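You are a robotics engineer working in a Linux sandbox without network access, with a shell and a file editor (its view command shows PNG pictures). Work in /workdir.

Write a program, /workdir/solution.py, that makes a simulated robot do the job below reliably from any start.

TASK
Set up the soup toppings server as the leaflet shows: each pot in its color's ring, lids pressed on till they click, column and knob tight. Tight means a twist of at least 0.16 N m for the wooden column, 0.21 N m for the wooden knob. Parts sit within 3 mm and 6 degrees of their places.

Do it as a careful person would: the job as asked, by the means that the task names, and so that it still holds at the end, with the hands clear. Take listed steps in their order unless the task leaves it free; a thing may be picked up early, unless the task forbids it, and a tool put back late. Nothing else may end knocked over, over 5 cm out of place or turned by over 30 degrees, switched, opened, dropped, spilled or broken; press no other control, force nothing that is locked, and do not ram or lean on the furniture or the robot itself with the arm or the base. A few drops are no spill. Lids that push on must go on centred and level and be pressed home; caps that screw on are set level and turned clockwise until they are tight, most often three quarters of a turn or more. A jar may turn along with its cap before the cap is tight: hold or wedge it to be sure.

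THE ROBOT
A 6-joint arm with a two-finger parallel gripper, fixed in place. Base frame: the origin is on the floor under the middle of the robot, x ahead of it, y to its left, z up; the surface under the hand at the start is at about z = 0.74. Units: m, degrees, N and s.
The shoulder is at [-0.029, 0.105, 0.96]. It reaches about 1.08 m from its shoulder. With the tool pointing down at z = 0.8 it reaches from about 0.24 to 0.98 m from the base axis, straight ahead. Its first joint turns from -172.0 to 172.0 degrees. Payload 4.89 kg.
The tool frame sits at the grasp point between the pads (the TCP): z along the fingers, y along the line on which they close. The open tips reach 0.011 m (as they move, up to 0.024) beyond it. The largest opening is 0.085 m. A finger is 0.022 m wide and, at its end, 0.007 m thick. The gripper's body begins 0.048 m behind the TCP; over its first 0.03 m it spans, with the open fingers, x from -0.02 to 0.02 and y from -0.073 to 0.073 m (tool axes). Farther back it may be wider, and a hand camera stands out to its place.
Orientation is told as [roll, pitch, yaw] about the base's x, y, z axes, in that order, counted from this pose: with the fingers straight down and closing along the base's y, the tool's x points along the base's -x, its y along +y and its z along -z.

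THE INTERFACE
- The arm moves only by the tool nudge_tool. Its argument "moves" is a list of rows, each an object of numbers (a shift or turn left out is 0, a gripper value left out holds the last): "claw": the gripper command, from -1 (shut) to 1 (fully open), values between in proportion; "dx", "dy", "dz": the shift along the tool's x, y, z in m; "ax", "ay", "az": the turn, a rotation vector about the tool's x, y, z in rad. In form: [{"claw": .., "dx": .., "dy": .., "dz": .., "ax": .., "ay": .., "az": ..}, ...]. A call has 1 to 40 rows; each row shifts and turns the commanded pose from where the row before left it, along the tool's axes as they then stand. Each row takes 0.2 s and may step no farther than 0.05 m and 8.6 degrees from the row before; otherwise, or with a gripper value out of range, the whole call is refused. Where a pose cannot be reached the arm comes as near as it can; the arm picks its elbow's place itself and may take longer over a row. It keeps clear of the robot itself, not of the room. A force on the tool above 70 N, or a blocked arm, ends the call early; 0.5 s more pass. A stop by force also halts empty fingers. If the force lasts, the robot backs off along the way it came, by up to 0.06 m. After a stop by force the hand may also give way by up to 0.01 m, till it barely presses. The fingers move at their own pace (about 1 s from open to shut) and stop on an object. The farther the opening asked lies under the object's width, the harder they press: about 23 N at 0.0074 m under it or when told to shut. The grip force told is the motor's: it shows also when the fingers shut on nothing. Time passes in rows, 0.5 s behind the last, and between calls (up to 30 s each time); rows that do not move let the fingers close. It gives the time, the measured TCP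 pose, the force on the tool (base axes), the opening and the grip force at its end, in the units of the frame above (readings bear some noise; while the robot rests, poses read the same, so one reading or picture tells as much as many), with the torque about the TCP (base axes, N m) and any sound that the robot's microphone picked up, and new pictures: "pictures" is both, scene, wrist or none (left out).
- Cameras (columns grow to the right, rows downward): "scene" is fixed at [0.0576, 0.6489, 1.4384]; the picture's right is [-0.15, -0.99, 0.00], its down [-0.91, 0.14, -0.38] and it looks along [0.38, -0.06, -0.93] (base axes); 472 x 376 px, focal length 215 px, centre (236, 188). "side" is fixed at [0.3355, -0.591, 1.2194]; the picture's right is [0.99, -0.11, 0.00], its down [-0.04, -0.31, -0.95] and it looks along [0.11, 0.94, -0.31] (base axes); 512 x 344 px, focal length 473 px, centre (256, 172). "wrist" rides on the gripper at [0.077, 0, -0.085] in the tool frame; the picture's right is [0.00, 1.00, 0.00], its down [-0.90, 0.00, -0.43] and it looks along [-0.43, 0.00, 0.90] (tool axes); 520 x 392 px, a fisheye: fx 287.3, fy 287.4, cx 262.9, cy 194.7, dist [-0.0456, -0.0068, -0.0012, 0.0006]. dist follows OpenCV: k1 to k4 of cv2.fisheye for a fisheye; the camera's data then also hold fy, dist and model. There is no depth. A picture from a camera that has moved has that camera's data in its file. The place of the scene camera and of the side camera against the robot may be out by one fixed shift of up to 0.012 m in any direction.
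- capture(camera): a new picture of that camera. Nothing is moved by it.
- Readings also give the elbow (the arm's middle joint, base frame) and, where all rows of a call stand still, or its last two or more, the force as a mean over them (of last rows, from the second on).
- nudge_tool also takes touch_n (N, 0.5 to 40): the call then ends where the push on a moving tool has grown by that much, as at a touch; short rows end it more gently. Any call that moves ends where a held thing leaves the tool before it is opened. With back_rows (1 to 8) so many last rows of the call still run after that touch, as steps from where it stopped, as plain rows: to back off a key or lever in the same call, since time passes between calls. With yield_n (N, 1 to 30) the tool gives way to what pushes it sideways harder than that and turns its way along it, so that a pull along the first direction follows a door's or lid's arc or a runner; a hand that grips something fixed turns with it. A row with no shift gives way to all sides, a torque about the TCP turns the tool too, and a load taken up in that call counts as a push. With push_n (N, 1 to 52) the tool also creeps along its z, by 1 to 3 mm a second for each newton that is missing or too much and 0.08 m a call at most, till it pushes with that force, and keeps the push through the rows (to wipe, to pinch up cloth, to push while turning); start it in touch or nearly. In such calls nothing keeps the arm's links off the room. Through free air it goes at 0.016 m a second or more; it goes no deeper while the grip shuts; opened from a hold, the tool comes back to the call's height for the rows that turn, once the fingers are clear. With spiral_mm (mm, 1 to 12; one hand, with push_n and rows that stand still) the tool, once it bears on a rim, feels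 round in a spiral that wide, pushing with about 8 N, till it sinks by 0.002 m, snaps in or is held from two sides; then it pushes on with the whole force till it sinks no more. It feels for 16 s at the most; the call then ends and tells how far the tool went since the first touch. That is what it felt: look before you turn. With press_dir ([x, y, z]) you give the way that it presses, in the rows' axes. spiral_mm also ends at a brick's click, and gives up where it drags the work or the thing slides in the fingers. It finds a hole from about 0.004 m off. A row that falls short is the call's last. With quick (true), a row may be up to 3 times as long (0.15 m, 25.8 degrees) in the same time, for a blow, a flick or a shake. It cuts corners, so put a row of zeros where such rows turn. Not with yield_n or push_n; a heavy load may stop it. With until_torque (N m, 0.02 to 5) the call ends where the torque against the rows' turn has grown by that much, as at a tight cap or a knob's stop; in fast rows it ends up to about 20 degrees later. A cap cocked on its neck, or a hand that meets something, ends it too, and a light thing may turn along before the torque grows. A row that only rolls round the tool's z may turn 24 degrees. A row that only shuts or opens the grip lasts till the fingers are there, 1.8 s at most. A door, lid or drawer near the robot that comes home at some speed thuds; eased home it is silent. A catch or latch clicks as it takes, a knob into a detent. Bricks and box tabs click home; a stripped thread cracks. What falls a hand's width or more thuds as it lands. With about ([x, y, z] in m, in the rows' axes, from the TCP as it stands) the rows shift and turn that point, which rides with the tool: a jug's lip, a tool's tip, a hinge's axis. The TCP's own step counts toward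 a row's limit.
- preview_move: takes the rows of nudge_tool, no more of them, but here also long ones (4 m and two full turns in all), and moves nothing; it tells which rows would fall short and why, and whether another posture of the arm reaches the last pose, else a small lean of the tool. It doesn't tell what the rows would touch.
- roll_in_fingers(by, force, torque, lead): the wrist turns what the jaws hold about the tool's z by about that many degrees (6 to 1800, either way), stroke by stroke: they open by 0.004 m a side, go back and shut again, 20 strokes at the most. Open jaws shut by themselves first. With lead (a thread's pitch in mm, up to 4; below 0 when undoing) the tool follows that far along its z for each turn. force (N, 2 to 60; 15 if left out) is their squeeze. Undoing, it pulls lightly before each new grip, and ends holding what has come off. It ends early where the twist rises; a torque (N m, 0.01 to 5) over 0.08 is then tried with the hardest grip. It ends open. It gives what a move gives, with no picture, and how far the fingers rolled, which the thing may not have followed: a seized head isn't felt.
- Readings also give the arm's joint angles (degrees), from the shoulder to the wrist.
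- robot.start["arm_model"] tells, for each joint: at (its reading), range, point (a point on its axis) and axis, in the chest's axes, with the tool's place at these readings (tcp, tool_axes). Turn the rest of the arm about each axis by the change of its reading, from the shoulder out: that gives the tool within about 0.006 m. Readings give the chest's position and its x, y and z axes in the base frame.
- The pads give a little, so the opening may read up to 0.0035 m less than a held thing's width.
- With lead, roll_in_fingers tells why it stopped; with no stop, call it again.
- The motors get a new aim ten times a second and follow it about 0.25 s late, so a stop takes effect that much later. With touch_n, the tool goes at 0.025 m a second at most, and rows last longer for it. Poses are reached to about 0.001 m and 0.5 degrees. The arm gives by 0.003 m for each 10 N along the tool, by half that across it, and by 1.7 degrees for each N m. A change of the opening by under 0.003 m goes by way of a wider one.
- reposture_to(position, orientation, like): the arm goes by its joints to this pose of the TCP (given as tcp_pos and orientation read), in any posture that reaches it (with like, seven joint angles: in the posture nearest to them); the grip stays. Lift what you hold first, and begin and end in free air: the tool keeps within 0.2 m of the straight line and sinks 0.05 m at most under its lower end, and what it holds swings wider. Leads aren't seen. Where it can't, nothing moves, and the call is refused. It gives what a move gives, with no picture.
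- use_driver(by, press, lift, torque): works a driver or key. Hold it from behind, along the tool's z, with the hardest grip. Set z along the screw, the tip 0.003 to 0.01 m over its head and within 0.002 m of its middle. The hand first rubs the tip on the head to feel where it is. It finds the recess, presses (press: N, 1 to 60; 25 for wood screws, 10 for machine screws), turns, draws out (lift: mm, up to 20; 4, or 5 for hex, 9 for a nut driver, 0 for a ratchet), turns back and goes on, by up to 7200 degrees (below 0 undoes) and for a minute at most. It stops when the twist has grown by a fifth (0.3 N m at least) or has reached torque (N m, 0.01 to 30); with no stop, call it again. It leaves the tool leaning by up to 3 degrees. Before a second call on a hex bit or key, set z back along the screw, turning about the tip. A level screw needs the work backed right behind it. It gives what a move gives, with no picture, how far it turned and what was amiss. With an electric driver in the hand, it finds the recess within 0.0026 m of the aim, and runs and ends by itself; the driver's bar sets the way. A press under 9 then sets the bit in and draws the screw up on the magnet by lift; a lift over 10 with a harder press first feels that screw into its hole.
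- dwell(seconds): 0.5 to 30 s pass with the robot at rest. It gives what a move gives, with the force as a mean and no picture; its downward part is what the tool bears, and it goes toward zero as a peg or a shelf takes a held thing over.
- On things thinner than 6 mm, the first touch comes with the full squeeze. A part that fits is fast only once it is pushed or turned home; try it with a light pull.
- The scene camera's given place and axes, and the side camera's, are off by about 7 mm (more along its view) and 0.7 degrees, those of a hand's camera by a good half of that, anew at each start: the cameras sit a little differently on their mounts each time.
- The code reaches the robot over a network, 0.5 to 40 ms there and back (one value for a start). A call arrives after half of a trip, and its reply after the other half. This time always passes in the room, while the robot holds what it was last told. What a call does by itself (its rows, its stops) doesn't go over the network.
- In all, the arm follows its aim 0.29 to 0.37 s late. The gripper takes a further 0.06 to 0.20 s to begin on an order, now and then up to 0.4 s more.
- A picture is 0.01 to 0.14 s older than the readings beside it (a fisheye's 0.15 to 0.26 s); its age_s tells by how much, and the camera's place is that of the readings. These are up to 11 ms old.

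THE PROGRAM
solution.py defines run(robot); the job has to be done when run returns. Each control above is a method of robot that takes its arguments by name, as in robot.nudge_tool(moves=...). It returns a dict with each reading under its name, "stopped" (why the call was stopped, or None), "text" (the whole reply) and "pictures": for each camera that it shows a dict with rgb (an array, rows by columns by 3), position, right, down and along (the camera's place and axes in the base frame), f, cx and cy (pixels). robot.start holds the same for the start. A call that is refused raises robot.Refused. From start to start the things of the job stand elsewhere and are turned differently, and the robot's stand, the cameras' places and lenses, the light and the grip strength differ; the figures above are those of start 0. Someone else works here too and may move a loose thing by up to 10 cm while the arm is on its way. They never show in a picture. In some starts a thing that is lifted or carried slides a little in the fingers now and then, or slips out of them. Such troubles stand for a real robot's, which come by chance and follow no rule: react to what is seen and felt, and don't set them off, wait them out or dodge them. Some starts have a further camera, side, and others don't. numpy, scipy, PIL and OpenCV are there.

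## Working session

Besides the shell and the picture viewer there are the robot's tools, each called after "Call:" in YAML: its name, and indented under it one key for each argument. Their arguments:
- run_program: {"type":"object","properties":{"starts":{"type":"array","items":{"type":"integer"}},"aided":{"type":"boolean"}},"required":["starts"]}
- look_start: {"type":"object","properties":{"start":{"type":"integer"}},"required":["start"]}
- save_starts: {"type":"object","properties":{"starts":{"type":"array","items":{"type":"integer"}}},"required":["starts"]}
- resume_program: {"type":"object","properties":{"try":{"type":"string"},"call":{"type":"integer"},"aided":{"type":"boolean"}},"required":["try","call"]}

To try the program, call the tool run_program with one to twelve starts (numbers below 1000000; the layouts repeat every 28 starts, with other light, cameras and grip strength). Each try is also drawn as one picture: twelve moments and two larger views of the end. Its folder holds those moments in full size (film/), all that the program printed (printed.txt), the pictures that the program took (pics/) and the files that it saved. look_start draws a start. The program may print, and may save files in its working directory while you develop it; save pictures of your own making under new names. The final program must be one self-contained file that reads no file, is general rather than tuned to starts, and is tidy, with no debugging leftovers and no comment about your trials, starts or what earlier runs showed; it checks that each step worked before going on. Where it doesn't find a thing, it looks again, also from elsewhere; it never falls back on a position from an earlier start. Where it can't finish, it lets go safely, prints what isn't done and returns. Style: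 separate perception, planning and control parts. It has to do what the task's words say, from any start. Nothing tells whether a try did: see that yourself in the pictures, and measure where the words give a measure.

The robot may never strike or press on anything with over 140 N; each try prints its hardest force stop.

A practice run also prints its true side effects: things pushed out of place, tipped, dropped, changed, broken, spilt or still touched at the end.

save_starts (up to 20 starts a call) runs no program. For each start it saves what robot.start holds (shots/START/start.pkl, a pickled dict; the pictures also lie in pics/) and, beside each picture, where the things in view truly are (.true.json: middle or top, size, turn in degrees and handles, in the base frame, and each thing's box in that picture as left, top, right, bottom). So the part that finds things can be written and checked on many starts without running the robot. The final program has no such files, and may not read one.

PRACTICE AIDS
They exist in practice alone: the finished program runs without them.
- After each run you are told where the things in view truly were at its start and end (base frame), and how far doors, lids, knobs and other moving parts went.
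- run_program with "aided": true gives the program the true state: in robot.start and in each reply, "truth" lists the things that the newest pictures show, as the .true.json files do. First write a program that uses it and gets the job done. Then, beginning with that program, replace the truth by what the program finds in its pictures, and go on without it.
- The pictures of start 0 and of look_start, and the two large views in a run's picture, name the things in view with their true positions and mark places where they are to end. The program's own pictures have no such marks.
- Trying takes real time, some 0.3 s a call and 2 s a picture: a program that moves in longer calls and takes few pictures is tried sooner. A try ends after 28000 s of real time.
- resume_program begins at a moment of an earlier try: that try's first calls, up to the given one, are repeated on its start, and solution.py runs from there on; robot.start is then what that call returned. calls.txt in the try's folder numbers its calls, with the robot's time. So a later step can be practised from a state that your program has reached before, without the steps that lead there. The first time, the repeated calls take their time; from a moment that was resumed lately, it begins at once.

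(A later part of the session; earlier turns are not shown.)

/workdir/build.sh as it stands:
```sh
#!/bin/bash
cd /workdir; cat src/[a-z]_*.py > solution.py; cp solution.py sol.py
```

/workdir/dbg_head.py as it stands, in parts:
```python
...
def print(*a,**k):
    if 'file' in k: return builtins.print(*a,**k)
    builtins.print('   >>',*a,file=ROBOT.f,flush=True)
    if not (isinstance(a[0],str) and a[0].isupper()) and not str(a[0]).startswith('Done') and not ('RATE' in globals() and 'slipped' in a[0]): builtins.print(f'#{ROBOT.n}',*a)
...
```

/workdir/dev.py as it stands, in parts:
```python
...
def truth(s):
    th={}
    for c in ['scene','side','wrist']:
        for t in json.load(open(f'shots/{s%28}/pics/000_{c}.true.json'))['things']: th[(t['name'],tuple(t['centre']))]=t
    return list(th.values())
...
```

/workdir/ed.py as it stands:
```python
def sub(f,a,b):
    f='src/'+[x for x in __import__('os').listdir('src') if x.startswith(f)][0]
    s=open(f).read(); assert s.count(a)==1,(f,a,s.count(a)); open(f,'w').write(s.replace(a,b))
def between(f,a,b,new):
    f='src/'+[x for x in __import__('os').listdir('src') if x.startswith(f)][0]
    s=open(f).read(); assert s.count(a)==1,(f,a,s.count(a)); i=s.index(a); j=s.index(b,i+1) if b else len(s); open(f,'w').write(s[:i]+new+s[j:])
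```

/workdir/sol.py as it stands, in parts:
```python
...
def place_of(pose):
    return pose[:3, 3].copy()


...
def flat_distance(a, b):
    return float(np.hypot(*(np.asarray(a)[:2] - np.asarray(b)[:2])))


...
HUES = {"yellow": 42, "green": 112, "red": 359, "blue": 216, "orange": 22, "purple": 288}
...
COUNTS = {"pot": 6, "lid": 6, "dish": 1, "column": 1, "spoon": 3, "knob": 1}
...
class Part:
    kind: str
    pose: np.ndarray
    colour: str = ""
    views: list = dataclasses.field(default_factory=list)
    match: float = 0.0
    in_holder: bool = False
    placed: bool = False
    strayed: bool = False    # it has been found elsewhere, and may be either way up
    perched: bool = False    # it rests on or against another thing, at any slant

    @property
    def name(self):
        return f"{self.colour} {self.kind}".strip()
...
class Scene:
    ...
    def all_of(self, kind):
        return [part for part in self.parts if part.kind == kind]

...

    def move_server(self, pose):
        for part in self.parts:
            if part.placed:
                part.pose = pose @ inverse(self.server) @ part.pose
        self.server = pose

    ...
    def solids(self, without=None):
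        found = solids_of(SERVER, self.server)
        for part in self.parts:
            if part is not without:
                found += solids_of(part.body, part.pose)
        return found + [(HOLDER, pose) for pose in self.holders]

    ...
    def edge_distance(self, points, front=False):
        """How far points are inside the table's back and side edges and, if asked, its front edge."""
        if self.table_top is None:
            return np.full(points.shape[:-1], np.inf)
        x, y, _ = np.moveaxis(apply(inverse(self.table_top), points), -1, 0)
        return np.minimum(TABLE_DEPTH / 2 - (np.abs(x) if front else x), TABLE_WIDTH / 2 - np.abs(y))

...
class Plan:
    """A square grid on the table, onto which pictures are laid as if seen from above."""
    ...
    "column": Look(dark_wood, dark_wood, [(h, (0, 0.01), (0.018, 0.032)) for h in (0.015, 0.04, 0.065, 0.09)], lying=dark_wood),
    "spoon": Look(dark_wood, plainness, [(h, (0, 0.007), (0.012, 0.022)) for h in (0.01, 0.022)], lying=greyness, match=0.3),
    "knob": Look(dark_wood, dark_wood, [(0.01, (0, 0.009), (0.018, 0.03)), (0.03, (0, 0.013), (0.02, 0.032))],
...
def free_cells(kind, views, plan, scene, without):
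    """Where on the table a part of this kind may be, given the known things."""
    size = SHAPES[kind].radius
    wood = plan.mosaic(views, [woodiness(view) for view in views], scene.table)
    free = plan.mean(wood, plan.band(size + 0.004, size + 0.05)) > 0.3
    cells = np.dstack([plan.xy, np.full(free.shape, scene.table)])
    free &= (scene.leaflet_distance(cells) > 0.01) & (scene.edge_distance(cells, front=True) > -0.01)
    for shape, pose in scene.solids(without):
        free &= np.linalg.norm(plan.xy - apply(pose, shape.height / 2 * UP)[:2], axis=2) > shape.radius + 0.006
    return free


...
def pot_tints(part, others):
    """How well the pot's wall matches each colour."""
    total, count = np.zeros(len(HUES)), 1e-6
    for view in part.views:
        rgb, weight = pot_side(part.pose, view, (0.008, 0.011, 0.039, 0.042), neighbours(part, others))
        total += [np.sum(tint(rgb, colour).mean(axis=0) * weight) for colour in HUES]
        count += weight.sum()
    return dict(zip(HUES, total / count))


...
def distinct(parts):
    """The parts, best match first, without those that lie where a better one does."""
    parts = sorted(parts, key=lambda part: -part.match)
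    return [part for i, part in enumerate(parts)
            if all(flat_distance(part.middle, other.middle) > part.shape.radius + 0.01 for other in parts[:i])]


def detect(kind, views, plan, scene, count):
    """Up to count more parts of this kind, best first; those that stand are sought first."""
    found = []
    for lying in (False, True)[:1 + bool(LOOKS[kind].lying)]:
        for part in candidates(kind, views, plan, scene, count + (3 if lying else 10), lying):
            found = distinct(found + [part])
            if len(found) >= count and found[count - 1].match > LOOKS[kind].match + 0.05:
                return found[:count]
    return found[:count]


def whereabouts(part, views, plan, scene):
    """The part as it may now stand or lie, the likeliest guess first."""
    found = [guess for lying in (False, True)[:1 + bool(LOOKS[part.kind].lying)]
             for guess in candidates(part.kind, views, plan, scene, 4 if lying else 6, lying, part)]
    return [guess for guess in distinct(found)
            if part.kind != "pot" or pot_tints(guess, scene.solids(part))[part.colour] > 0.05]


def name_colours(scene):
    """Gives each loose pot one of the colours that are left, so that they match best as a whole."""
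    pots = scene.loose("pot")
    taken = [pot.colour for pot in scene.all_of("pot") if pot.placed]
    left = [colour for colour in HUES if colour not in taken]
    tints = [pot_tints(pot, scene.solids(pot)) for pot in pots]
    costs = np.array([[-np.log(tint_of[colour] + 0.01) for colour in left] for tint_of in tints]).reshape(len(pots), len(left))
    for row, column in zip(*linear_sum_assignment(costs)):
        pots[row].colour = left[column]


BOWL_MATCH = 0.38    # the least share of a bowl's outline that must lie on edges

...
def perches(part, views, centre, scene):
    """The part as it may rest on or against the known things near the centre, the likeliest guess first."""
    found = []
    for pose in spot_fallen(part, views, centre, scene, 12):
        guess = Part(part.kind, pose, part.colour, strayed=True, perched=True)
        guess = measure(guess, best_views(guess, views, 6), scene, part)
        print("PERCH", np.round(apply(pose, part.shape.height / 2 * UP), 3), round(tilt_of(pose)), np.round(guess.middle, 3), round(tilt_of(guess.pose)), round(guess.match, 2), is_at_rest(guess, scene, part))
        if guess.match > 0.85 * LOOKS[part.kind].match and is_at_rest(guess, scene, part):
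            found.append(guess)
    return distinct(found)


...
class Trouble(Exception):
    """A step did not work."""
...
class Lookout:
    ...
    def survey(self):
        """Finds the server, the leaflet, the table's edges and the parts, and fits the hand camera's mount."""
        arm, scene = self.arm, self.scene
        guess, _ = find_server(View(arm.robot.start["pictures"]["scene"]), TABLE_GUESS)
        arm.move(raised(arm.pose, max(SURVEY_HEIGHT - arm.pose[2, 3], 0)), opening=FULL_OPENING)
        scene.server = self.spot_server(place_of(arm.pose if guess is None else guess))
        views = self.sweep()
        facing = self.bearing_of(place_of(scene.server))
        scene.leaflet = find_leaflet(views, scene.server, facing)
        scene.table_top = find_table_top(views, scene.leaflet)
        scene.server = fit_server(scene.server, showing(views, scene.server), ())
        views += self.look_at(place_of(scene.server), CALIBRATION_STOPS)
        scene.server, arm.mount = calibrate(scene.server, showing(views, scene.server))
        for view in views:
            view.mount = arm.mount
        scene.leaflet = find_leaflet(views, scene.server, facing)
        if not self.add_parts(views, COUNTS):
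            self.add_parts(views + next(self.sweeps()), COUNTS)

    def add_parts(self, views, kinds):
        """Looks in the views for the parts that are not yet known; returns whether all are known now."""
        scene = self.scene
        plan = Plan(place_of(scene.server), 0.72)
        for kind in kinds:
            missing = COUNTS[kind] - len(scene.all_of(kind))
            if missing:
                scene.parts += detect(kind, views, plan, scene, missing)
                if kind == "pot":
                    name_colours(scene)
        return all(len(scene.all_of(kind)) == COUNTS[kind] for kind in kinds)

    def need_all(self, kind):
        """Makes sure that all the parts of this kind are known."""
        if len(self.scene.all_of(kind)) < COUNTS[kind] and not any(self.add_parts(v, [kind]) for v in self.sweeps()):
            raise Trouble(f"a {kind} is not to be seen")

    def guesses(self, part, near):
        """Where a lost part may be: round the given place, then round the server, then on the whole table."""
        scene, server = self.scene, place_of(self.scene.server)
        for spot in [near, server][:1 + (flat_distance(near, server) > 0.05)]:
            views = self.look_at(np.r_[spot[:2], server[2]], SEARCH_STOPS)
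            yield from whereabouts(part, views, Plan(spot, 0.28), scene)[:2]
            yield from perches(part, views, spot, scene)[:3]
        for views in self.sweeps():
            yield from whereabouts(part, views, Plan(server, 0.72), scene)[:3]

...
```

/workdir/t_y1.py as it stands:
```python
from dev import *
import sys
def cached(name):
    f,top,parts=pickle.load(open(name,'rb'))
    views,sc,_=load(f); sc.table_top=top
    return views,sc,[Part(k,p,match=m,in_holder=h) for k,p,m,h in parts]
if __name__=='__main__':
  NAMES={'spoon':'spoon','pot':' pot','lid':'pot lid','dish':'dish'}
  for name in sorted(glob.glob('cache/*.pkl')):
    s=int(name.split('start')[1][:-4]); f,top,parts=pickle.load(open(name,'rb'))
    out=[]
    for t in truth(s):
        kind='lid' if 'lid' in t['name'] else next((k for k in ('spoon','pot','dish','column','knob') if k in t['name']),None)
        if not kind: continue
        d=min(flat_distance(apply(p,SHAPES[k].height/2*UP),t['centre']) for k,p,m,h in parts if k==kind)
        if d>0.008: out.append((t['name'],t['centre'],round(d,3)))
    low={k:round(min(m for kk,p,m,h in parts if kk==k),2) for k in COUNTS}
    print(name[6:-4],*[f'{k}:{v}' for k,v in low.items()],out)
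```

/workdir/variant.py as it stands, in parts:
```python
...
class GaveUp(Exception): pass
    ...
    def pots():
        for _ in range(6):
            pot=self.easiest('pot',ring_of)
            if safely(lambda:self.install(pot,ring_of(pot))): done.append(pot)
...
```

```bash
cd /workdir; cp -r src src_bak23; cat ed.py; python3 - <<'E'
from ed import *
sub('e_','''[(h, (0, 0.007), (0.012, 0.022)) for h in (0.01, 0.022)]''','''[(h, (0, 0.007), (0.012, 0.022)) for h in (0.004, 0.012)]''')
sub('e_','''scene.edge_distance(cells, front=True) > -0.01)''','''scene.edge_distance(cells, front=True) > 0.012)''')
sub('e_','''count + (3 if lying else 10), lying)''','''count + (3 if lying else 15), lying)''')
sub('e_','''    return dict(zip(HUES, total / count))
''','''    return total / count


def has_colour_of(guess, part, scene):
    """Whether the guess looks like the part, and not much more like another pot."""
    if part.kind != "pot":
        return True
    tints = pot_tints(guess, scene.solids(part))
    apart = {pot: np.linalg.norm(tints - pot.tints) for pot in scene.all_of("pot")}
    return tints[list(HUES).index(part.colour)] > 0.05 and apart[part] < max(2 * min(apart.values()), 0.3)
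''')
sub('e_','''    return [guess for guess in distinct(found)
            if part.kind != "pot" or pot_tints(guess, scene.solids(part))[part.colour] > 0.05]
''','''    return [guess for guess in distinct(found) if has_colour_of(guess, part, scene)]
''')
between('e_','def name_colours(scene):','BOWL_MATCH = ','''def name_colours(pots):
    """Gives each pot its own colour, so that they match best as a whole."""
    costs = -np.log(np.reshape([pot.tints for pot in pots], (-1, len(HUES))) + 0.01)
    for row, column in zip(*linear_sum_assignment(costs)):
        pots[row].colour = list(HUES)[column]


''')
sub('f_','''    return distinct(found)''','''    return [guess for guess in distinct(found) if has_colour_of(guess, part, scene)]''')
sub('c_','''    colour: str = ""
''','''    colour: str = ""
    tints: np.ndarray = None    # how well a pot matched each colour when it was first seen
''')
sub('f_','''Part(part.kind, pose, part.colour, strayed=True''','''Part(part.kind, pose, part.colour, strayed=True''')
sub('k_','''        if not self.add_parts(views, COUNTS):
            self.add_parts(views + next(self.sweeps()), COUNTS)

    def add_parts(self, views, kinds):
        """Looks in the views for the parts that are not yet known; returns whether all are known now."""
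        scene = self.scene
        plan = Plan(place_of(scene.server), 0.72)
        for kind in kinds:
            missing = COUNTS[kind] - len(scene.all_of(kind))
            if missing:
                scene.parts += detect(kind, views, plan, scene, missing)
                if kind == "pot":
                    name_colours(scene)
        return all(len(scene.all_of(kind)) == COUNTS[kind] for kind in kinds)

    def need_all(self, kind):
        """Makes sure that all the parts of this kind are known."""
        if len(self.scene.all_of(kind)) < COUNTS[kind] and not any(self.add_parts(v, [kind]) for v in self.sweeps()):
            raise Trouble(f"a {kind} is not to be seen")
''','''        self.find_parts(views)

    def find_parts(self, views):
        """Finds all the parts in the views or, failing that, in more of them."""
        scene, sweeps = self.scene, self.sweeps()
        self.add_parts(views)
        # Edges of the table and the boards can pass for a lying part, so one sweep is not enough to tell.
        scene.parts = [part for part in scene.parts if not part.lying]
        while scene.missing():
            more = next(sweeps, None)
            if more is None:
                raise Trouble(f"a {next(iter(scene.missing()))} is not to be seen")
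            self.add_parts(views + more)
        for pot in scene.all_of("pot"):
            pot.tints = pot_tints(pot, scene.solids(pot))
        name_colours(scene.all_of("pot"))

    def add_parts(self, views):
        plan = Plan(place_of(self.scene.server), 0.72)
        for kind, count in self.scene.missing().items():
            self.scene.parts += detect(kind, views, plan, self.scene, count)
''')
sub('c_','''    def move_server(self, pose):''','''    def missing(self):
        """How many parts of each kind are not yet known."""
        counts = {kind: count - len(self.all_of(kind)) for kind, count in COUNTS.items()}
        return {kind: count for kind, count in counts.items() if count}

    def move_server(self, pose):''')
E
grep -n "need_all" src/*.py
```

```text
def sub(f,a,b):
    f='src/'+[x for x in __import__('os').listdir('src') if x.startswith(f)][0]
    s=open(f).read(); assert s.count(a)==1,(f,a,s.count(a)); open(f,'w').write(s.replace(a,b))
def between(f,a,b,new):
    f='src/'+[x for x in __import__('os').listdir('src') if x.startswith(f)][0]
    s=open(f).read(); assert s.count(a)==1,(f,a,s.count(a)); i=s.index(a); j=s.index(b,i+1) if b else len(s); open(f,'w').write(s[:i]+new+s[j:])
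src/m_task.py:419:        self.need_all(kind)
src/m_task.py:437:        self.need_all(kind)
```

```bash
cd /workdir; python3 - <<'E'
from ed import *
sub('k_','''        self.find_parts(views)

''','''        self.add_parts(views)
        # An edge of the table or of a board can pass for a lying part, so one sweep is not enough to tell.
        scene.parts = [part for part in scene.parts if not part.lying]
        self.seek(set(COUNTS), views)

''')
between('k_','    def find_parts(self, views):','    def guesses(self','''    def add_parts(self, views):
        """Looks in the views for the parts that are not yet known."""
        scene = self.scene
        plan = Plan(place_of(scene.server), 0.72)
        for kind, count in scene.missing().items():
            scene.parts += detect(kind, views, plan, scene, count)
            if kind == "pot":
                name_colours(scene)

    def seek(self, kinds, views=()):
        """Sweeps the table till all the parts of these kinds are known; returns whether they are."""
        sweeps = self.sweeps()
        while kinds & self.scene.missing().keys():
            more = next(sweeps, None)
            if more is None:
                return False
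            self.add_parts([*views, *more])
        return True

    def need_all(self, kind):
        if not self.seek({kind}):
            raise Trouble(f"a {kind} is not to be seen")

''')
between('e_','def name_colours(pots):','BOWL_MATCH = ','''def name_colours(scene):
    """Gives each pot its own colour, so that they match best as a whole."""
    pots = scene.all_of("pot")
    for pot in pots:
        pot.tints = pot_tints(pot, scene.solids(pot))
    costs = -np.log(np.reshape([pot.tints for pot in pots], (-1, len(HUES))) + 0.01)
    for row, column in zip(*linear_sum_assignment(costs)):
        pots[row].colour = list(HUES)[column]


''')
E
grep -n "Part(" src/*.py; ./build.sh; cat > t_y4.py <<'E'
from t_y1 import *
k=int(sys.argv[1])
names=[n for n in sorted(glob.glob('cache/*.pkl')) if n[6:9] in('020','023') or any(x in n for x in('start9','start25','start26','start23','start8'))]
for name in names[k::2]:
    s=int(name.split('start')[1][:-4]); views,sc,parts=cached(name)
    sc.parts=[p for p in parts if p.kind in('pot','lid','dish','column')]
    T=[t['centre'] for t in truth(s) if 'spoon' in t['name']]
    f=detect('spoon',views,Plan(place_of(sc.server),0.72),sc,3)
    print(name[6:-4],[(round(p.match,2),round(1000*min(flat_distance(p.middle,t) for t in T),1)) for p in f],flush=True)
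E
export OMP_NUM_THREADS=1 OPENBLAS_NUM_THREADS=1; python3 t_y4.py 0 > y0.txt 2>&1 & python3 t_y4.py 1 > y1.txt 2>&1; wait; sort y0.txt y1.txt | sed 's/np.float64//g'
```

```text
src/e_find.py:515:        part = Part(kind, pose, in_holder=kind == "spoon" and not lying, strayed=without is not None)
src/f_fallen.py:135:        guess = Part(part.kind, pose, part.colour, strayed=True, perched=True)
015_start8 [((0.46), 1.0), ((0.42), 0.7), ((0.39), 1.2)]
015_start9 [((0.48), 0.7), ((0.35), 0.7), ((0.31), 0.5)]
017_start23 [((0.43), 0.6), ((0.35), 1.3), ((0.35), 1.1)]
017_start25 [((0.44), 0.5), ((0.39), 0.8), ((0.34), 1.0)]
017_start26 [((0.45), 0.2), ((0.42), 0.7), ((0.37), 0.7)]
019_start9 [((0.47), 0.6), ((0.37), 0.7), ((0.31), 0.6)]
020_start27 [((0.56), 0.6), ((0.52), 0.7), ((0.5), 0.5)]
020_start28 [((0.54), 0.5), ((0.5), 0.4), ((0.47), 0.3)]
020_start29 [((0.52), 1.0), ((0.48), 0.5), ((0.46), 0.3)]
020_start30 [((0.46), 0.4), ((0.45), 0.3), ((0.43), 0.5)]
020_start31 [((0.43), 0.3), ((0.41), 0.5), ((0.4), 0.6)]
020_start32 [((0.54), 1.6), ((0.49), 0.7), ((0.44), 0.8)]
020_start33 [((0.55), 0.6), ((0.5), 0.7), ((0.49), 0.7)]
020_start34 [((0.46), 0.4), ((0.41), 0.6), ((0.33), 0.7)]
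021_start8 [((0.45), 1.0), ((0.39), 0.8), ((0.37), 0.4)]
021_start9 [((0.45), 0.6), ((0.35), 0.9), ((0.33), 0.8)]
023_start35 [((0.5), 1.2), ((0.47), 1.0), ((0.45), 0.8)]
023_start36 [((0.46), 0.8), ((0.44), 1.0), ((0.42), 0.9)]
023_start37 [((0.61), 0.3), ((0.49), 0.9), ((0.47), 0.6)]
023_start38 [((0.52), 0.7), ((0.5), 0.9), ((0.46), 0.9)]
023_start39 [((0.54), 0.9), ((0.51), 1.1), ((0.46), 1.0)]
023_start40 [((0.5), 0.3), ((0.46), 0.4), ((0.43), 0.5)]
023_start41 [((0.51), 0.7), ((0.49), 0.7), ((0.45), 0.6)]
023_start42 [((0.52), 0.6), ((0.5), 0.8), ((0.47), 0.6)]
LYING [(array([ 0.512, -0.162], dtype=float32), (0.31)), (array([0.205, 0.141], dtype=float32), (0.23)), (array([0.65 , 0.556], dtype=float32), (0.22)), (array([ 0.472, -0.119], dtype=float32), (0.21)), (array([0.135, 0.218], dtype=float32), (0.21)), (array([0.03 , 1.041], dtype=float32), (0.18))]
LYING [(array([0.331, 0.013], dtype=float32), (0.34)), (array([0.119, 0.223], dtype=float32), (0.28)), (array([0.164, 0.183], dtype=float32), (0.28)), (array([0.756, 0.455], dtype=float32), (0.24)), (array([0.436, 0.783], dtype=float32), (0.23)), (array([0.044, 0.3  ], dtype=float32), (0.21))]
LYING [(array([0.419, 0.889], dtype=float32), (0.22)), (array([0.761, 0.587], dtype=float32), (0.22)), (array([0.024, 1.107], dtype=float32), (0.2)), (array([ 0.574, -0.086], dtype=float32), (0.19)), (array([0.746, 0.549], dtype=float32), (0.18)), (array([ 0.534, -0.043], dtype=float32), (0.18))]
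LYING [(array([0.419, 0.889], dtype=float32), (0.23)), (array([0.761, 0.587], dtype=float32), (0.23)), (array([0.024, 1.104], dtype=float32), (0.2)), (array([0.086, 1.162], dtype=float32), (0.18)), (array([0.746, 0.549], dtype=float32), (0.18)), (array([0.376, 0.847], dtype=float32), (0.18))]
LYING [(array([0.419, 0.889], dtype=float32), (0.24)), (array([0.764, 0.587], dtype=float32), (0.22)), (array([0.024, 1.104], dtype=float32), (0.2)), (array([0.744, 0.552], dtype=float32), (0.19)), (array([0.376, 0.847], dtype=float32), (0.19)), (array([ 0.574, -0.086], dtype=float32), (0.19))]
LYING [(array([0.46 , 0.878], dtype=float32), (0.29)), (array([0.782, 0.548], dtype=float32), (0.25)), (array([0.425, 0.858], dtype=float32), (0.23)), (array([0.705, 0.525], dtype=float32), (0.21)), (array([0.067, 1.078], dtype=float32), (0.19)), (array([ 0.55 , -0.062], dtype=float32), (0.19))]
```

```bash
cd /workdir; python3 - <<'E'
from ed import *
sub('e_','lying=greyness, match=0.3)','lying=greyness, match=0.28)')
E
cat > build.sh <<'E'
#!/bin/bash
# plain build: drops the print("UPPERCASE", ...) development lines
cd /workdir; cat src/[a-z]_*.py > sol.py; grep -vE '^\s*print\("[A-Z]+", ' sol.py > solution.py; python3 -m py_compile solution.py
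E
cat > dbg.sh <<'E'
#!/bin/bash
cd /workdir; ./build.sh; cat sol.py dbg_head.py > solution.py; python3 -m py_compile solution.py
E
cat var.sh; ./build.sh; grep -n "print(" solution.py; awk 'length>120' solution.py | wc -l; ./dbg.sh
```

```text
#!/bin/bash
# usage: var.sh "NEAR=0.17; LIDS=6; RATE=dict(pot=.5,lid=.5,column=1,dish=1,knob=1,spoon=1)"
cd /workdir; ./dbg.sh; echo "$1" >> solution.py
cat variant.py >> solution.py; python3 -m py_compile solution.py
2244:                    print(f"The {part.name} does not go in; taking it anew.")
2249:                    print(f"The {part.name} does not sit right; taking it again.")
2251:                print(f"The {part.name} slipped out of the fingers; looking for it.")
2329:                print(f"The {part.name} is not where it was; looking for it.")
2528:            print("A lid was pressed hard but no click was heard.")
2695:            print(f"Stopped: {trouble}. Not done: {', '.join(name for name, _ in steps[done:])}.")
2697:        print(f"Done: {name}.")
2701:        print(f"The hand could not be taken clear: {trouble}.")
8
```

Call:
run_program:
  starts: [43,44,45,46,47,48,49,50]

```text
start 43: the program ran to its end; ended at 1263 s after 662 calls; force stops 0; side effects: none; picture: runs/025_start43/film.png
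truly, at the start (base frame, m): marble server middle [0.48, 0.469, 0.765], turned -46.0 degrees; cheese pot middle [0.344, 0.628, 0.772], turned -77.0 degrees; chives pot middle [0.238, 0.716, 0.772], turned -14.0 degrees; bacon pot middle [0.332, 0.291, 0.764], turned -50.0 degrees; croutons pot middle [0.416, 0.835, 0.764], turned -135.0 degrees; carrot pot middle [0.218, 0.854, 0.764], turned 27.0 degrees; onion pot middle [0.046, 0.698, 0.764], turned 51.0 degrees; topping spoon middle [0.29, 0.792, 0.806], turned -45.0 degrees; topping spoon middle [0.35, 0.732, 0.806], turned -45.0 degrees; topping spoon middle [0.41, 0.672, 0.806], turned -45.0 degrees; cracker dish middle [0.881, 0.416, 0.751], turned 110.0 degrees; pot lid middle [0.754, 0.208, 0.754], turned 130.0 degrees; pot lid middle [0.727, 0.058, 0.75], turned 98.0 degrees; pot lid middle [0.437, 0.167, 0.746], turned -100.0 degrees; pot lid middle [0.585, 0.144, 0.751], turned -113.0 degrees; pot lid middle [0.641, 0.219, 0.754], turned -137.0 degrees
truly, at the end (base frame, m): marble server middle [0.48, 0.469, 0.765], turned -46.0 degrees; cheese pot middle [0.53, 0.417, 0.786], turned -46.0 degrees; chives pot middle [0.55, 0.486, 0.786], turned -44.0 degrees; bacon pot middle [0.5, 0.54, 0.786], turned -48.0 degrees; croutons pot middle [0.429, 0.522, 0.786], turned -47.0 degrees; carrot pot middle [0.409, 0.451, 0.786], turned -48.0 degrees; onion pot middle [0.46, 0.397, 0.786], turned -45.0 degrees; topping spoon middle [0.385, 0.495, 0.82], turned -45.0 degrees; topping spoon middle [0.55, 0.536, 0.82], turned -45.0 degrees; topping spoon middle [0.505, 0.373, 0.82], turned -45.0 degrees; cracker dish middle [0.48, 0.468, 0.878], turned 120.0 degrees; pot lid middle [0.53, 0.417, 0.808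], turned 152.0 degrees; pot lid middle [0.46, 0.397, 0.808], turned 143.0 degrees; pot lid middle [0.409, 0.451, 0.808], turned -76.0 degrees; pot lid middle [0.429, 0.522, 0.808], turned -88.0 degrees; pot lid middle [0.5, 0.54, 0.808], turned -102.0 degrees
calls 662 pics 116 cpu 217 wall 2553 mem 439

start 44: the program ran to its end; ended at 1331 s after 686 calls; force stops 0; side effects: none; picture: runs/025_start44/film.png
truly, at the start (base frame, m): marble server middle [0.562, 0.467, 0.765], turned -48.0 degrees; cheese pot middle [0.404, 0.693, 0.772], turned -68.0 degrees; chives pot middle [0.312, 0.396, 0.764], turned 101.0 degrees; bacon pot middle [0.4, 0.304, 0.764], turned -108.0 degrees; croutons pot middle [0.191, 0.476, 0.764], turned -138.0 degrees; carrot pot middle [0.144, 0.656, 0.764], turned -143.0 degrees; onion pot middle [0.286, 0.63, 0.772], turned 146.0 degrees; topping spoon middle [0.384, 0.799, 0.806], turned -43.0 degrees; topping spoon middle [0.446, 0.741, 0.806], turned -43.0 degrees; topping spoon middle [0.509, 0.683, 0.806], turned -43.0 degrees; cracker dish middle [0.767, 0.35, 0.759], turned -45.0 degrees; pot lid middle [0.493, 0.238, 0.746], turned 34.0 degrees; pot lid middle [0.931, 0.148, 0.746], turned 69.0 degrees; pot lid middle [0.641, 0.044, 0.746], turned 78.0 degrees; pot lid middle [0.831, 0.11, 0.752], turned -27.0 degrees; pot lid middle [0.793, 0.19, 0.754], turned -128.0 degrees
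truly, at the end (base frame, m): marble server middle [0.562, 0.467, 0.765], turned -48.0 degrees; cheese pot middle [0.611, 0.412, 0.786], turned -48.0 degrees; chives pot middle [0.633, 0.482, 0.786], turned -50.0 degrees; bacon pot middle [0.584, 0.538, 0.786], turned -48.0 degrees; croutons pot middle [0.514, 0.52, 0.786], turned -48.0 degrees; carrot pot middle [0.49, 0.451, 0.786], turned -46.0 degrees; onion pot middle [0.54, 0.397, 0.786], turned -50.0 degrees; topping spoon middle [0.469, 0.497, 0.82], turned -46.0 degrees; topping spoon middle [0.635, 0.533, 0.82], turned -46.0 degrees; topping spoon middle [0.583, 0.372, 0.82], turned -48.0 degrees; cracker dish middle [0.561, 0.468, 0.878], turned -42.0 degrees; pot lid middle [0.514, 0.52, 0.808], turned 44.0 degrees; pot lid middle [0.49, 0.451, 0.808], turned 112.0 degrees; pot lid middle [0.584, 0.538, 0.808], turned 120.0 degrees; pot lid middle [0.633, 0.482, 0.808], turned 27.0 degrees; pot lid middle [0.54, 0.397, 0.808], turned -105.0 degrees
#348 The lid is not where it was; looking for it.
calls 686 pics 116 cpu 240 wall 2645 mem 438

start 45: the program ran to its end; ended at 1241 s after 642 calls; force stops 0; side effects: none; picture: runs/025_start45/film.png
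truly, at the start (base frame, m): marble server middle [0.377, 0.543, 0.765], turned -45.0 degrees; cheese pot middle [0.084, 0.788, 0.772], turned 144.0 degrees; chives pot middle [-0.072, 0.718, 0.764], turned -103.0 degrees; bacon pot middle [0.063, 0.589, 0.764], turned -154.0 degrees; croutons pot middle [0.258, 0.656, 0.77], turned 109.0 degrees; carrot pot middle [0.107, 0.882, 0.772], turned -95.0 degrees; onion pot middle [0.055, 0.699, 0.772], turned 62.0 degrees; topping spoon middle [0.184, 0.898, 0.806], turned -45.0 degrees; topping spoon middle [0.244, 0.838, 0.806], turned -45.0 degrees; topping spoon middle [0.304, 0.778, 0.806], turned -45.0 degrees; cracker dish middle [0.711, 0.485, 0.751], turned 110.0 degrees; pot lid middle [0.518, 0.318, 0.754], turned 112.0 degrees; pot lid middle [0.292, 0.345, 0.746], turned -122.0 degrees; pot lid middle [0.617, 0.181, 0.752], turned -120.0 degrees; pot lid middle [0.333, 0.16, 0.746], turned -177.0 degrees; pot lid middle [0.417, 0.235, 0.746], turned 162.0 degrees
truly, at the end (base frame, m): marble server middle [0.377, 0.543, 0.765], turned -45.0 degrees; cheese pot middle [0.429, 0.493, 0.786], turned -45.0 degrees; chives pot middle [0.447, 0.562, 0.786], turned -43.0 degrees; bacon pot middle [0.395, 0.615, 0.786], turned -42.0 degrees; croutons pot middle [0.325, 0.594, 0.786], turned -43.0 degrees; carrot pot middle [0.307, 0.524, 0.786], turned -45.0 degrees; onion pot middle [0.359, 0.473, 0.786], turned -45.0 degrees; topping spoon middle [0.404, 0.448, 0.82], turned -44.0 degrees; topping spoon middle [0.283, 0.568, 0.82], turned -43.0 degrees; topping spoon middle [0.446, 0.613, 0.82], turned -44.0 degrees; cracker dish middle [0.378, 0.543, 0.878], turned 125.0 degrees; pot lid middle [0.325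, 0.594, 0.808], turned 167.0 degrees; pot lid middle [0.307, 0.524, 0.808], turned -118.0 degrees; pot lid middle [0.447, 0.562, 0.808], turned -94.0 degrees; pot lid middle [0.359, 0.473, 0.808], turned -142.0 degrees; pot lid middle [0.395, 0.615, 0.808], turned -163.0 degrees
calls 642 pics 104 cpu 221 wall 2463 mem 438

start 46: the program ran to its end; ended at 1227 s after 605 calls; force stops 0; side effects: none; picture: runs/025_start46/film.png
truly, at the start (base frame, m): marble server middle [0.41, 0.547, 0.765], turned -43.0 degrees; cheese pot middle [0.243, 0.624, 0.772], turned -137.0 degrees; chives pot middle [0.365, 0.839, 0.764], turned 142.0 degrees; bacon pot middle [0.063, 0.569, 0.764], turned -35.0 degrees; croutons pot middle [0.41, 0.95, 0.764], turned 157.0 degrees; carrot pot middle [0.153, 0.656, 0.772], turned -54.0 degrees; onion pot middle [0.168, 0.43, 0.764], turned -71.0 degrees; topping spoon middle [0.219, 0.863, 0.806], turned -45.0 degrees; topping spoon middle [0.279, 0.803, 0.806], turned -45.0 degrees; topping spoon middle [0.339, 0.743, 0.806], turned -45.0 degrees; cracker dish middle [0.657, 0.434, 0.759], turned 55.0 degrees; pot lid middle [0.34, 0.333, 0.746], turned -21.0 degrees; pot lid middle [0.709, 0.117, 0.746], turned -155.0 degrees; pot lid middle [0.581, 0.15, 0.751], turned 37.0 degrees; pot lid middle [0.784, 0.181, 0.746], turned -76.0 degrees; pot lid middle [0.609, 0.335, 0.754], turned -42.0 degrees
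truly, at the end (base frame, m): marble server middle [0.41, 0.547, 0.765], turned -43.0 degrees; cheese pot middle [0.463, 0.499, 0.786], turned -43.0 degrees; chives pot middle [0.48, 0.57, 0.786], turned -44.0 degrees; bacon pot middle [0.426, 0.619, 0.786], turned -41.0 degrees; croutons pot middle [0.357, 0.598, 0.786], turned -42.0 degrees; carrot pot middle [0.339, 0.527, 0.786], turned -43.0 degrees; onion pot middle [0.393, 0.477, 0.786], turned -44.0 degrees; topping spoon middle [0.314, 0.569, 0.82], turned -42.0 degrees; topping spoon middle [0.439, 0.453, 0.82], turned -42.0 degrees; topping spoon middle [0.477, 0.619, 0.82], turned -42.0 degrees; cracker dish middle [0.41, 0.547, 0.878], turned 67.0 degrees; pot lid middle [0.339, 0.527, 0.808], turned -3.0 degrees; pot lid middle [0.393, 0.477, 0.808], turned -108.0 degrees; pot lid middle [0.357, 0.598, 0.808], turned 47.0 degrees; pot lid middle [0.463, 0.499, 0.808], turned -49.0 degrees; pot lid middle [0.48, 0.57, 0.808], turned -26.0 degrees
calls 605 pics 107 cpu 211 wall 2450 mem 435

start 47: the program ran to its end; ended at 1231 s after 679 calls; force stops 0; side effects: none; picture: runs/025_start47/film.png
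truly, at the start (base frame, m): marble server middle [0.61, 0.13, 0.765], turned -90.0 degrees; cheese pot middle [0.827, 0.434, 0.764], turned -6.0 degrees; chives pot middle [0.783, 0.587, 0.764], turned -82.0 degrees; bacon pot middle [0.409, 0.16, 0.764], turned -48.0 degrees; croutons pot middle [0.604, 0.298, 0.772], turned -122.0 degrees; carrot pot middle [0.513, 0.569, 0.768], turned -60.0 degrees; onion pot middle [0.485, 0.419, 0.772], turned -44.0 degrees; topping spoon middle [0.715, 0.505, 0.806], turned -90.0 degrees; topping spoon middle [0.715, 0.42, 0.806], turned -90.0 degrees; topping spoon middle [0.715, 0.335, 0.806], turned -90.0 degrees; cracker dish middle [0.745, -0.066, 0.759], turned -8.0 degrees; pot lid middle [0.478, -0.366, 0.746], turned 111.0 degrees; pot lid middle [0.625, -0.243, 0.754], turned 178.0 degrees; pot lid middle [0.424, 0.019, 0.746], turned -96.0 degrees; pot lid middle [0.593, -0.077, 0.754], turned -90.0 degrees; pot lid middle [0.457, -0.183, 0.75], turned 18.0 degrees
truly, at the end (base frame, m): marble server middle [0.61, 0.13, 0.765], turned -90.0 degrees; cheese pot middle [0.611, 0.057, 0.786], turned -93.0 degrees; chives pot middle [0.672, 0.094, 0.786], turned -91.0 degrees; bacon pot middle [0.674, 0.167, 0.786], turned -89.0 degrees; croutons pot middle [0.609, 0.202, 0.786], turned -91.0 degrees; carrot pot middle [0.547, 0.165, 0.786], turned -91.0 degrees; onion pot middle [0.548, 0.093, 0.786], turned -92.0 degrees; topping spoon middle [0.561, 0.215, 0.82], turned -90.0 degrees; topping spoon middle [0.561, 0.045, 0.82], turned -91.0 degrees; topping spoon middle [0.708, 0.129, 0.82], turned -92.0 degrees; cracker dish middle [0.61, 0.13, 0.878], turned -8.0 degrees; pot lid middle [0.548, 0.093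, 0.808], turned 167.0 degrees; pot lid middle [0.674, 0.167, 0.808], turned -143.0 degrees; pot lid middle [0.672, 0.094, 0.808], turned -85.0 degrees; pot lid middle [0.609, 0.202, 0.808], turned -49.0 degrees; pot lid middle [0.611, 0.057, 0.808], turned 38.0 degrees
calls 679 pics 99 cpu 217 wall 2562 mem 437

start 48: the program ran to its end; ended at 1500 s after 760 calls; force stops 0; side effects: none; picture: runs/025_start48/film.png
truly, at the start (base frame, m): marble server middle [0.455, 0.363, 0.765], turned 53.0 degrees; cheese pot middle [0.229, 0.422, 0.764], turned -79.0 degrees; chives pot middle [0.135, 0.62, 0.772], turned 19.0 degrees; bacon pot middle [0.342, 0.528, 0.772], turned 124.0 degrees; croutons pot middle [0.373, 0.878, 0.764], turned 149.0 degrees; carrot pot middle [0.265, 0.653, 0.772], turned 19.0 degrees; onion pot middle [0.202, 0.566, 0.772], turned 104.0 degrees; topping spoon middle [0.325, 0.757, 0.806], turned -45.0 degrees; topping spoon middle [0.385, 0.696, 0.806], turned -45.0 degrees; topping spoon middle [0.445, 0.636, 0.806], turned -45.0 degrees; cracker dish middle [0.753, 0.364, 0.759], turned 47.0 degrees; pot lid middle [0.652, 0.251, 0.754], turned 42.0 degrees; pot lid middle [0.67, 0.121, 0.754], turned -104.0 degrees; pot lid middle [0.731, 0.028, 0.751], turned 14.0 degrees; pot lid middle [0.726, 0.203, 0.754], turned -125.0 degrees; pot lid middle [0.534, 0.001, 0.746], turned -125.0 degrees
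truly, at the end (base frame, m): marble server middle [0.455, 0.362, 0.765], turned 53.0 degrees; cheese pot middle [0.5, 0.42, 0.786], turned 53.0 degrees; chives pot middle [0.428, 0.429, 0.786], turned 51.0 degrees; bacon pot middle [0.384, 0.371, 0.786], turned 52.0 degrees; croutons pot middle [0.411, 0.304, 0.786], turned 53.0 degrees; carrot pot middle [0.483, 0.294, 0.786], turned 51.0 degrees; onion pot middle [0.529, 0.353, 0.786], turned 51.0 degrees; topping spoon middle [0.546, 0.4, 0.82], turned 54.0 degrees; topping spoon middle [0.443, 0.265, 0.82], turned 54.0 degrees; topping spoon middle [0.377, 0.422, 0.82], turned 54.0 degrees; cracker dish middle [0.456, 0.362, 0.878], turned 44.0 degrees; pot lid middle [0.411, 0.304, 0.808], turned 55.0 degrees; pot lid middle [0.384, 0.371, 0.808], turned -71.0 degrees; pot lid middle [0.529, 0.353, 0.808], turned 37.0 degrees; pot lid middle [0.5, 0.42, 0.808], turned -112.0 degrees; pot lid middle [0.483, 0.294, 0.808], turned -89.0 degrees
#44 The yellow pot slipped out of the fingers; looking for it.
#187 The purple pot slipped out of the fingers; looking for it.
calls 760 pics 134 cpu 251 wall 2924 mem 436

start 49: the program ran to its end; ended at 1306 s after 673 calls; force stops 0; side effects: none; picture: runs/025_start49/film.png
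truly, at the start (base frame, m): marble server middle [0.583, 0.516, 0.765], turned -43.0 degrees; cheese pot middle [0.568, 0.824, 0.764], turned 73.0 degrees; chives pot middle [0.31, 0.846, 0.764], turned 35.0 degrees; bacon pot middle [0.372, 0.683, 0.772], turned -118.0 degrees; croutons pot middle [0.4, 0.445, 0.764], turned -107.0 degrees; carrot pot middle [0.52, 0.924, 0.764], turned 44.0 degrees; onion pot middle [0.307, 0.421, 0.764], turned -129.0 degrees; topping spoon middle [0.396, 0.827, 0.806], turned -45.0 degrees; topping spoon middle [0.456, 0.767, 0.806], turned -45.0 degrees; topping spoon middle [0.516, 0.707, 0.806], turned -45.0 degrees; cracker dish middle [0.767, 0.384, 0.759], turned -21.0 degrees; pot lid middle [0.464, 0.384, 0.746], turned -47.0 degrees; pot lid middle [0.709, 0.223, 0.754], turned 30.0 degrees; pot lid middle [0.774, 0.131, 0.754], turned -158.0 degrees; pot lid middle [0.611, 0.275, 0.751], turned 87.0 degrees; pot lid middle [0.951, 0.188, 0.746], turned -152.0 degrees
truly, at the end (base frame, m): marble server middle [0.583, 0.516, 0.765], turned -43.0 degrees; cheese pot middle [0.635, 0.467, 0.786], turned -42.0 degrees; chives pot middle [0.653, 0.538, 0.786], turned -46.0 degrees; bacon pot middle [0.6, 0.588, 0.786], turned -44.0 degrees; croutons pot middle [0.529, 0.566, 0.786], turned -44.0 degrees; carrot pot middle [0.513, 0.495, 0.786], turned -42.0 degrees; onion pot middle [0.566, 0.445, 0.786], turned -43.0 degrees; topping spoon middle [0.65, 0.587, 0.82], turned -43.0 degrees; topping spoon middle [0.488, 0.538, 0.82], turned -42.0 degrees; topping spoon middle [0.611, 0.422, 0.82], turned -42.0 degrees; cracker dish middle [0.582, 0.516, 0.878], turned -11.0 degrees; pot lid middle [0.6, 0.588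, 0.808], turned -40.0 degrees; pot lid middle [0.653, 0.538, 0.808], turned 47.0 degrees; pot lid middle [0.513, 0.495, 0.808], turned -81.0 degrees; pot lid middle [0.566, 0.445, 0.808], turned 96.0 degrees; pot lid middle [0.635, 0.467, 0.808], turned -126.0 degrees
calls 673 pics 117 cpu 218 wall 2561 mem 439

start 50: the program ran to its end; ended at 1182 s after 633 calls; force stops 0; side effects: none; picture: runs/025_start50/film.png
truly, at the start (base frame, m): marble server middle [0.367, 0.508, 0.765], turned -42.0 degrees; cheese pot middle [0.04, 0.602, 0.764], turned -162.0 degrees; chives pot middle [0.117, 0.951, 0.764], turned -119.0 degrees; bacon pot middle [0.043, 0.836, 0.764], turned -62.0 degrees; croutons pot middle [0.133, 0.484, 0.764], turned -154.0 degrees; carrot pot middle [0.334, 0.906, 0.764], turned 97.0 degrees; onion pot middle [0.216, 0.738, 0.772], turned -1.0 degrees; topping spoon middle [0.219, 0.863, 0.806], turned -45.0 degrees; topping spoon middle [0.279, 0.803, 0.806], turned -45.0 degrees; topping spoon middle [0.339, 0.743, 0.806], turned -45.0 degrees; cracker dish middle [0.621, 0.417, 0.759], turned 49.0 degrees; pot lid middle [0.747, 0.184, 0.75], turned -155.0 degrees; pot lid middle [0.363, 0.265, 0.746], turned -113.0 degrees; pot lid middle [0.829, 0.332, 0.75], turned -150.0 degrees; pot lid middle [0.642, 0.148, 0.754], turned 102.0 degrees; pot lid middle [0.422, 0.151, 0.746], turned -166.0 degrees
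truly, at the end (base frame, m): marble server middle [0.367, 0.508, 0.765], turned -42.0 degrees; cheese pot middle [0.422, 0.459, 0.786], turned -43.0 degrees; chives pot middle [0.437, 0.53, 0.786], turned -39.0 degrees; bacon pot middle [0.382, 0.579, 0.786], turned -42.0 degrees; croutons pot middle [0.313, 0.557, 0.786], turned -40.0 degrees; carrot pot middle [0.297, 0.486, 0.786], turned -42.0 degrees; onion pot middle [0.352, 0.437, 0.786], turned -43.0 degrees; topping spoon middle [0.271, 0.528, 0.82], turned -41.0 degrees; topping spoon middle [0.397, 0.415, 0.82], turned -41.0 degrees; topping spoon middle [0.432, 0.581, 0.82], turned -41.0 degrees; cracker dish middle [0.366, 0.508, 0.878], turned 64.0 degrees; pot lid middle [0.297, 0.486, 0.808], turned -157.0 degrees; pot lid middle [0.313, 0.557, 0.808], turned -86.0 degrees; pot lid middle [0.382, 0.579, 0.808], turned 176.0 degrees; pot lid middle [0.352, 0.437, 0.808], turned 151.0 degrees; pot lid middle [0.422, 0.459, 0.808], turned -138.0 degrees
#287 The lid is not where it was; looking for it.
calls 633 pics 116 cpu 220 wall 2403 mem 437
```

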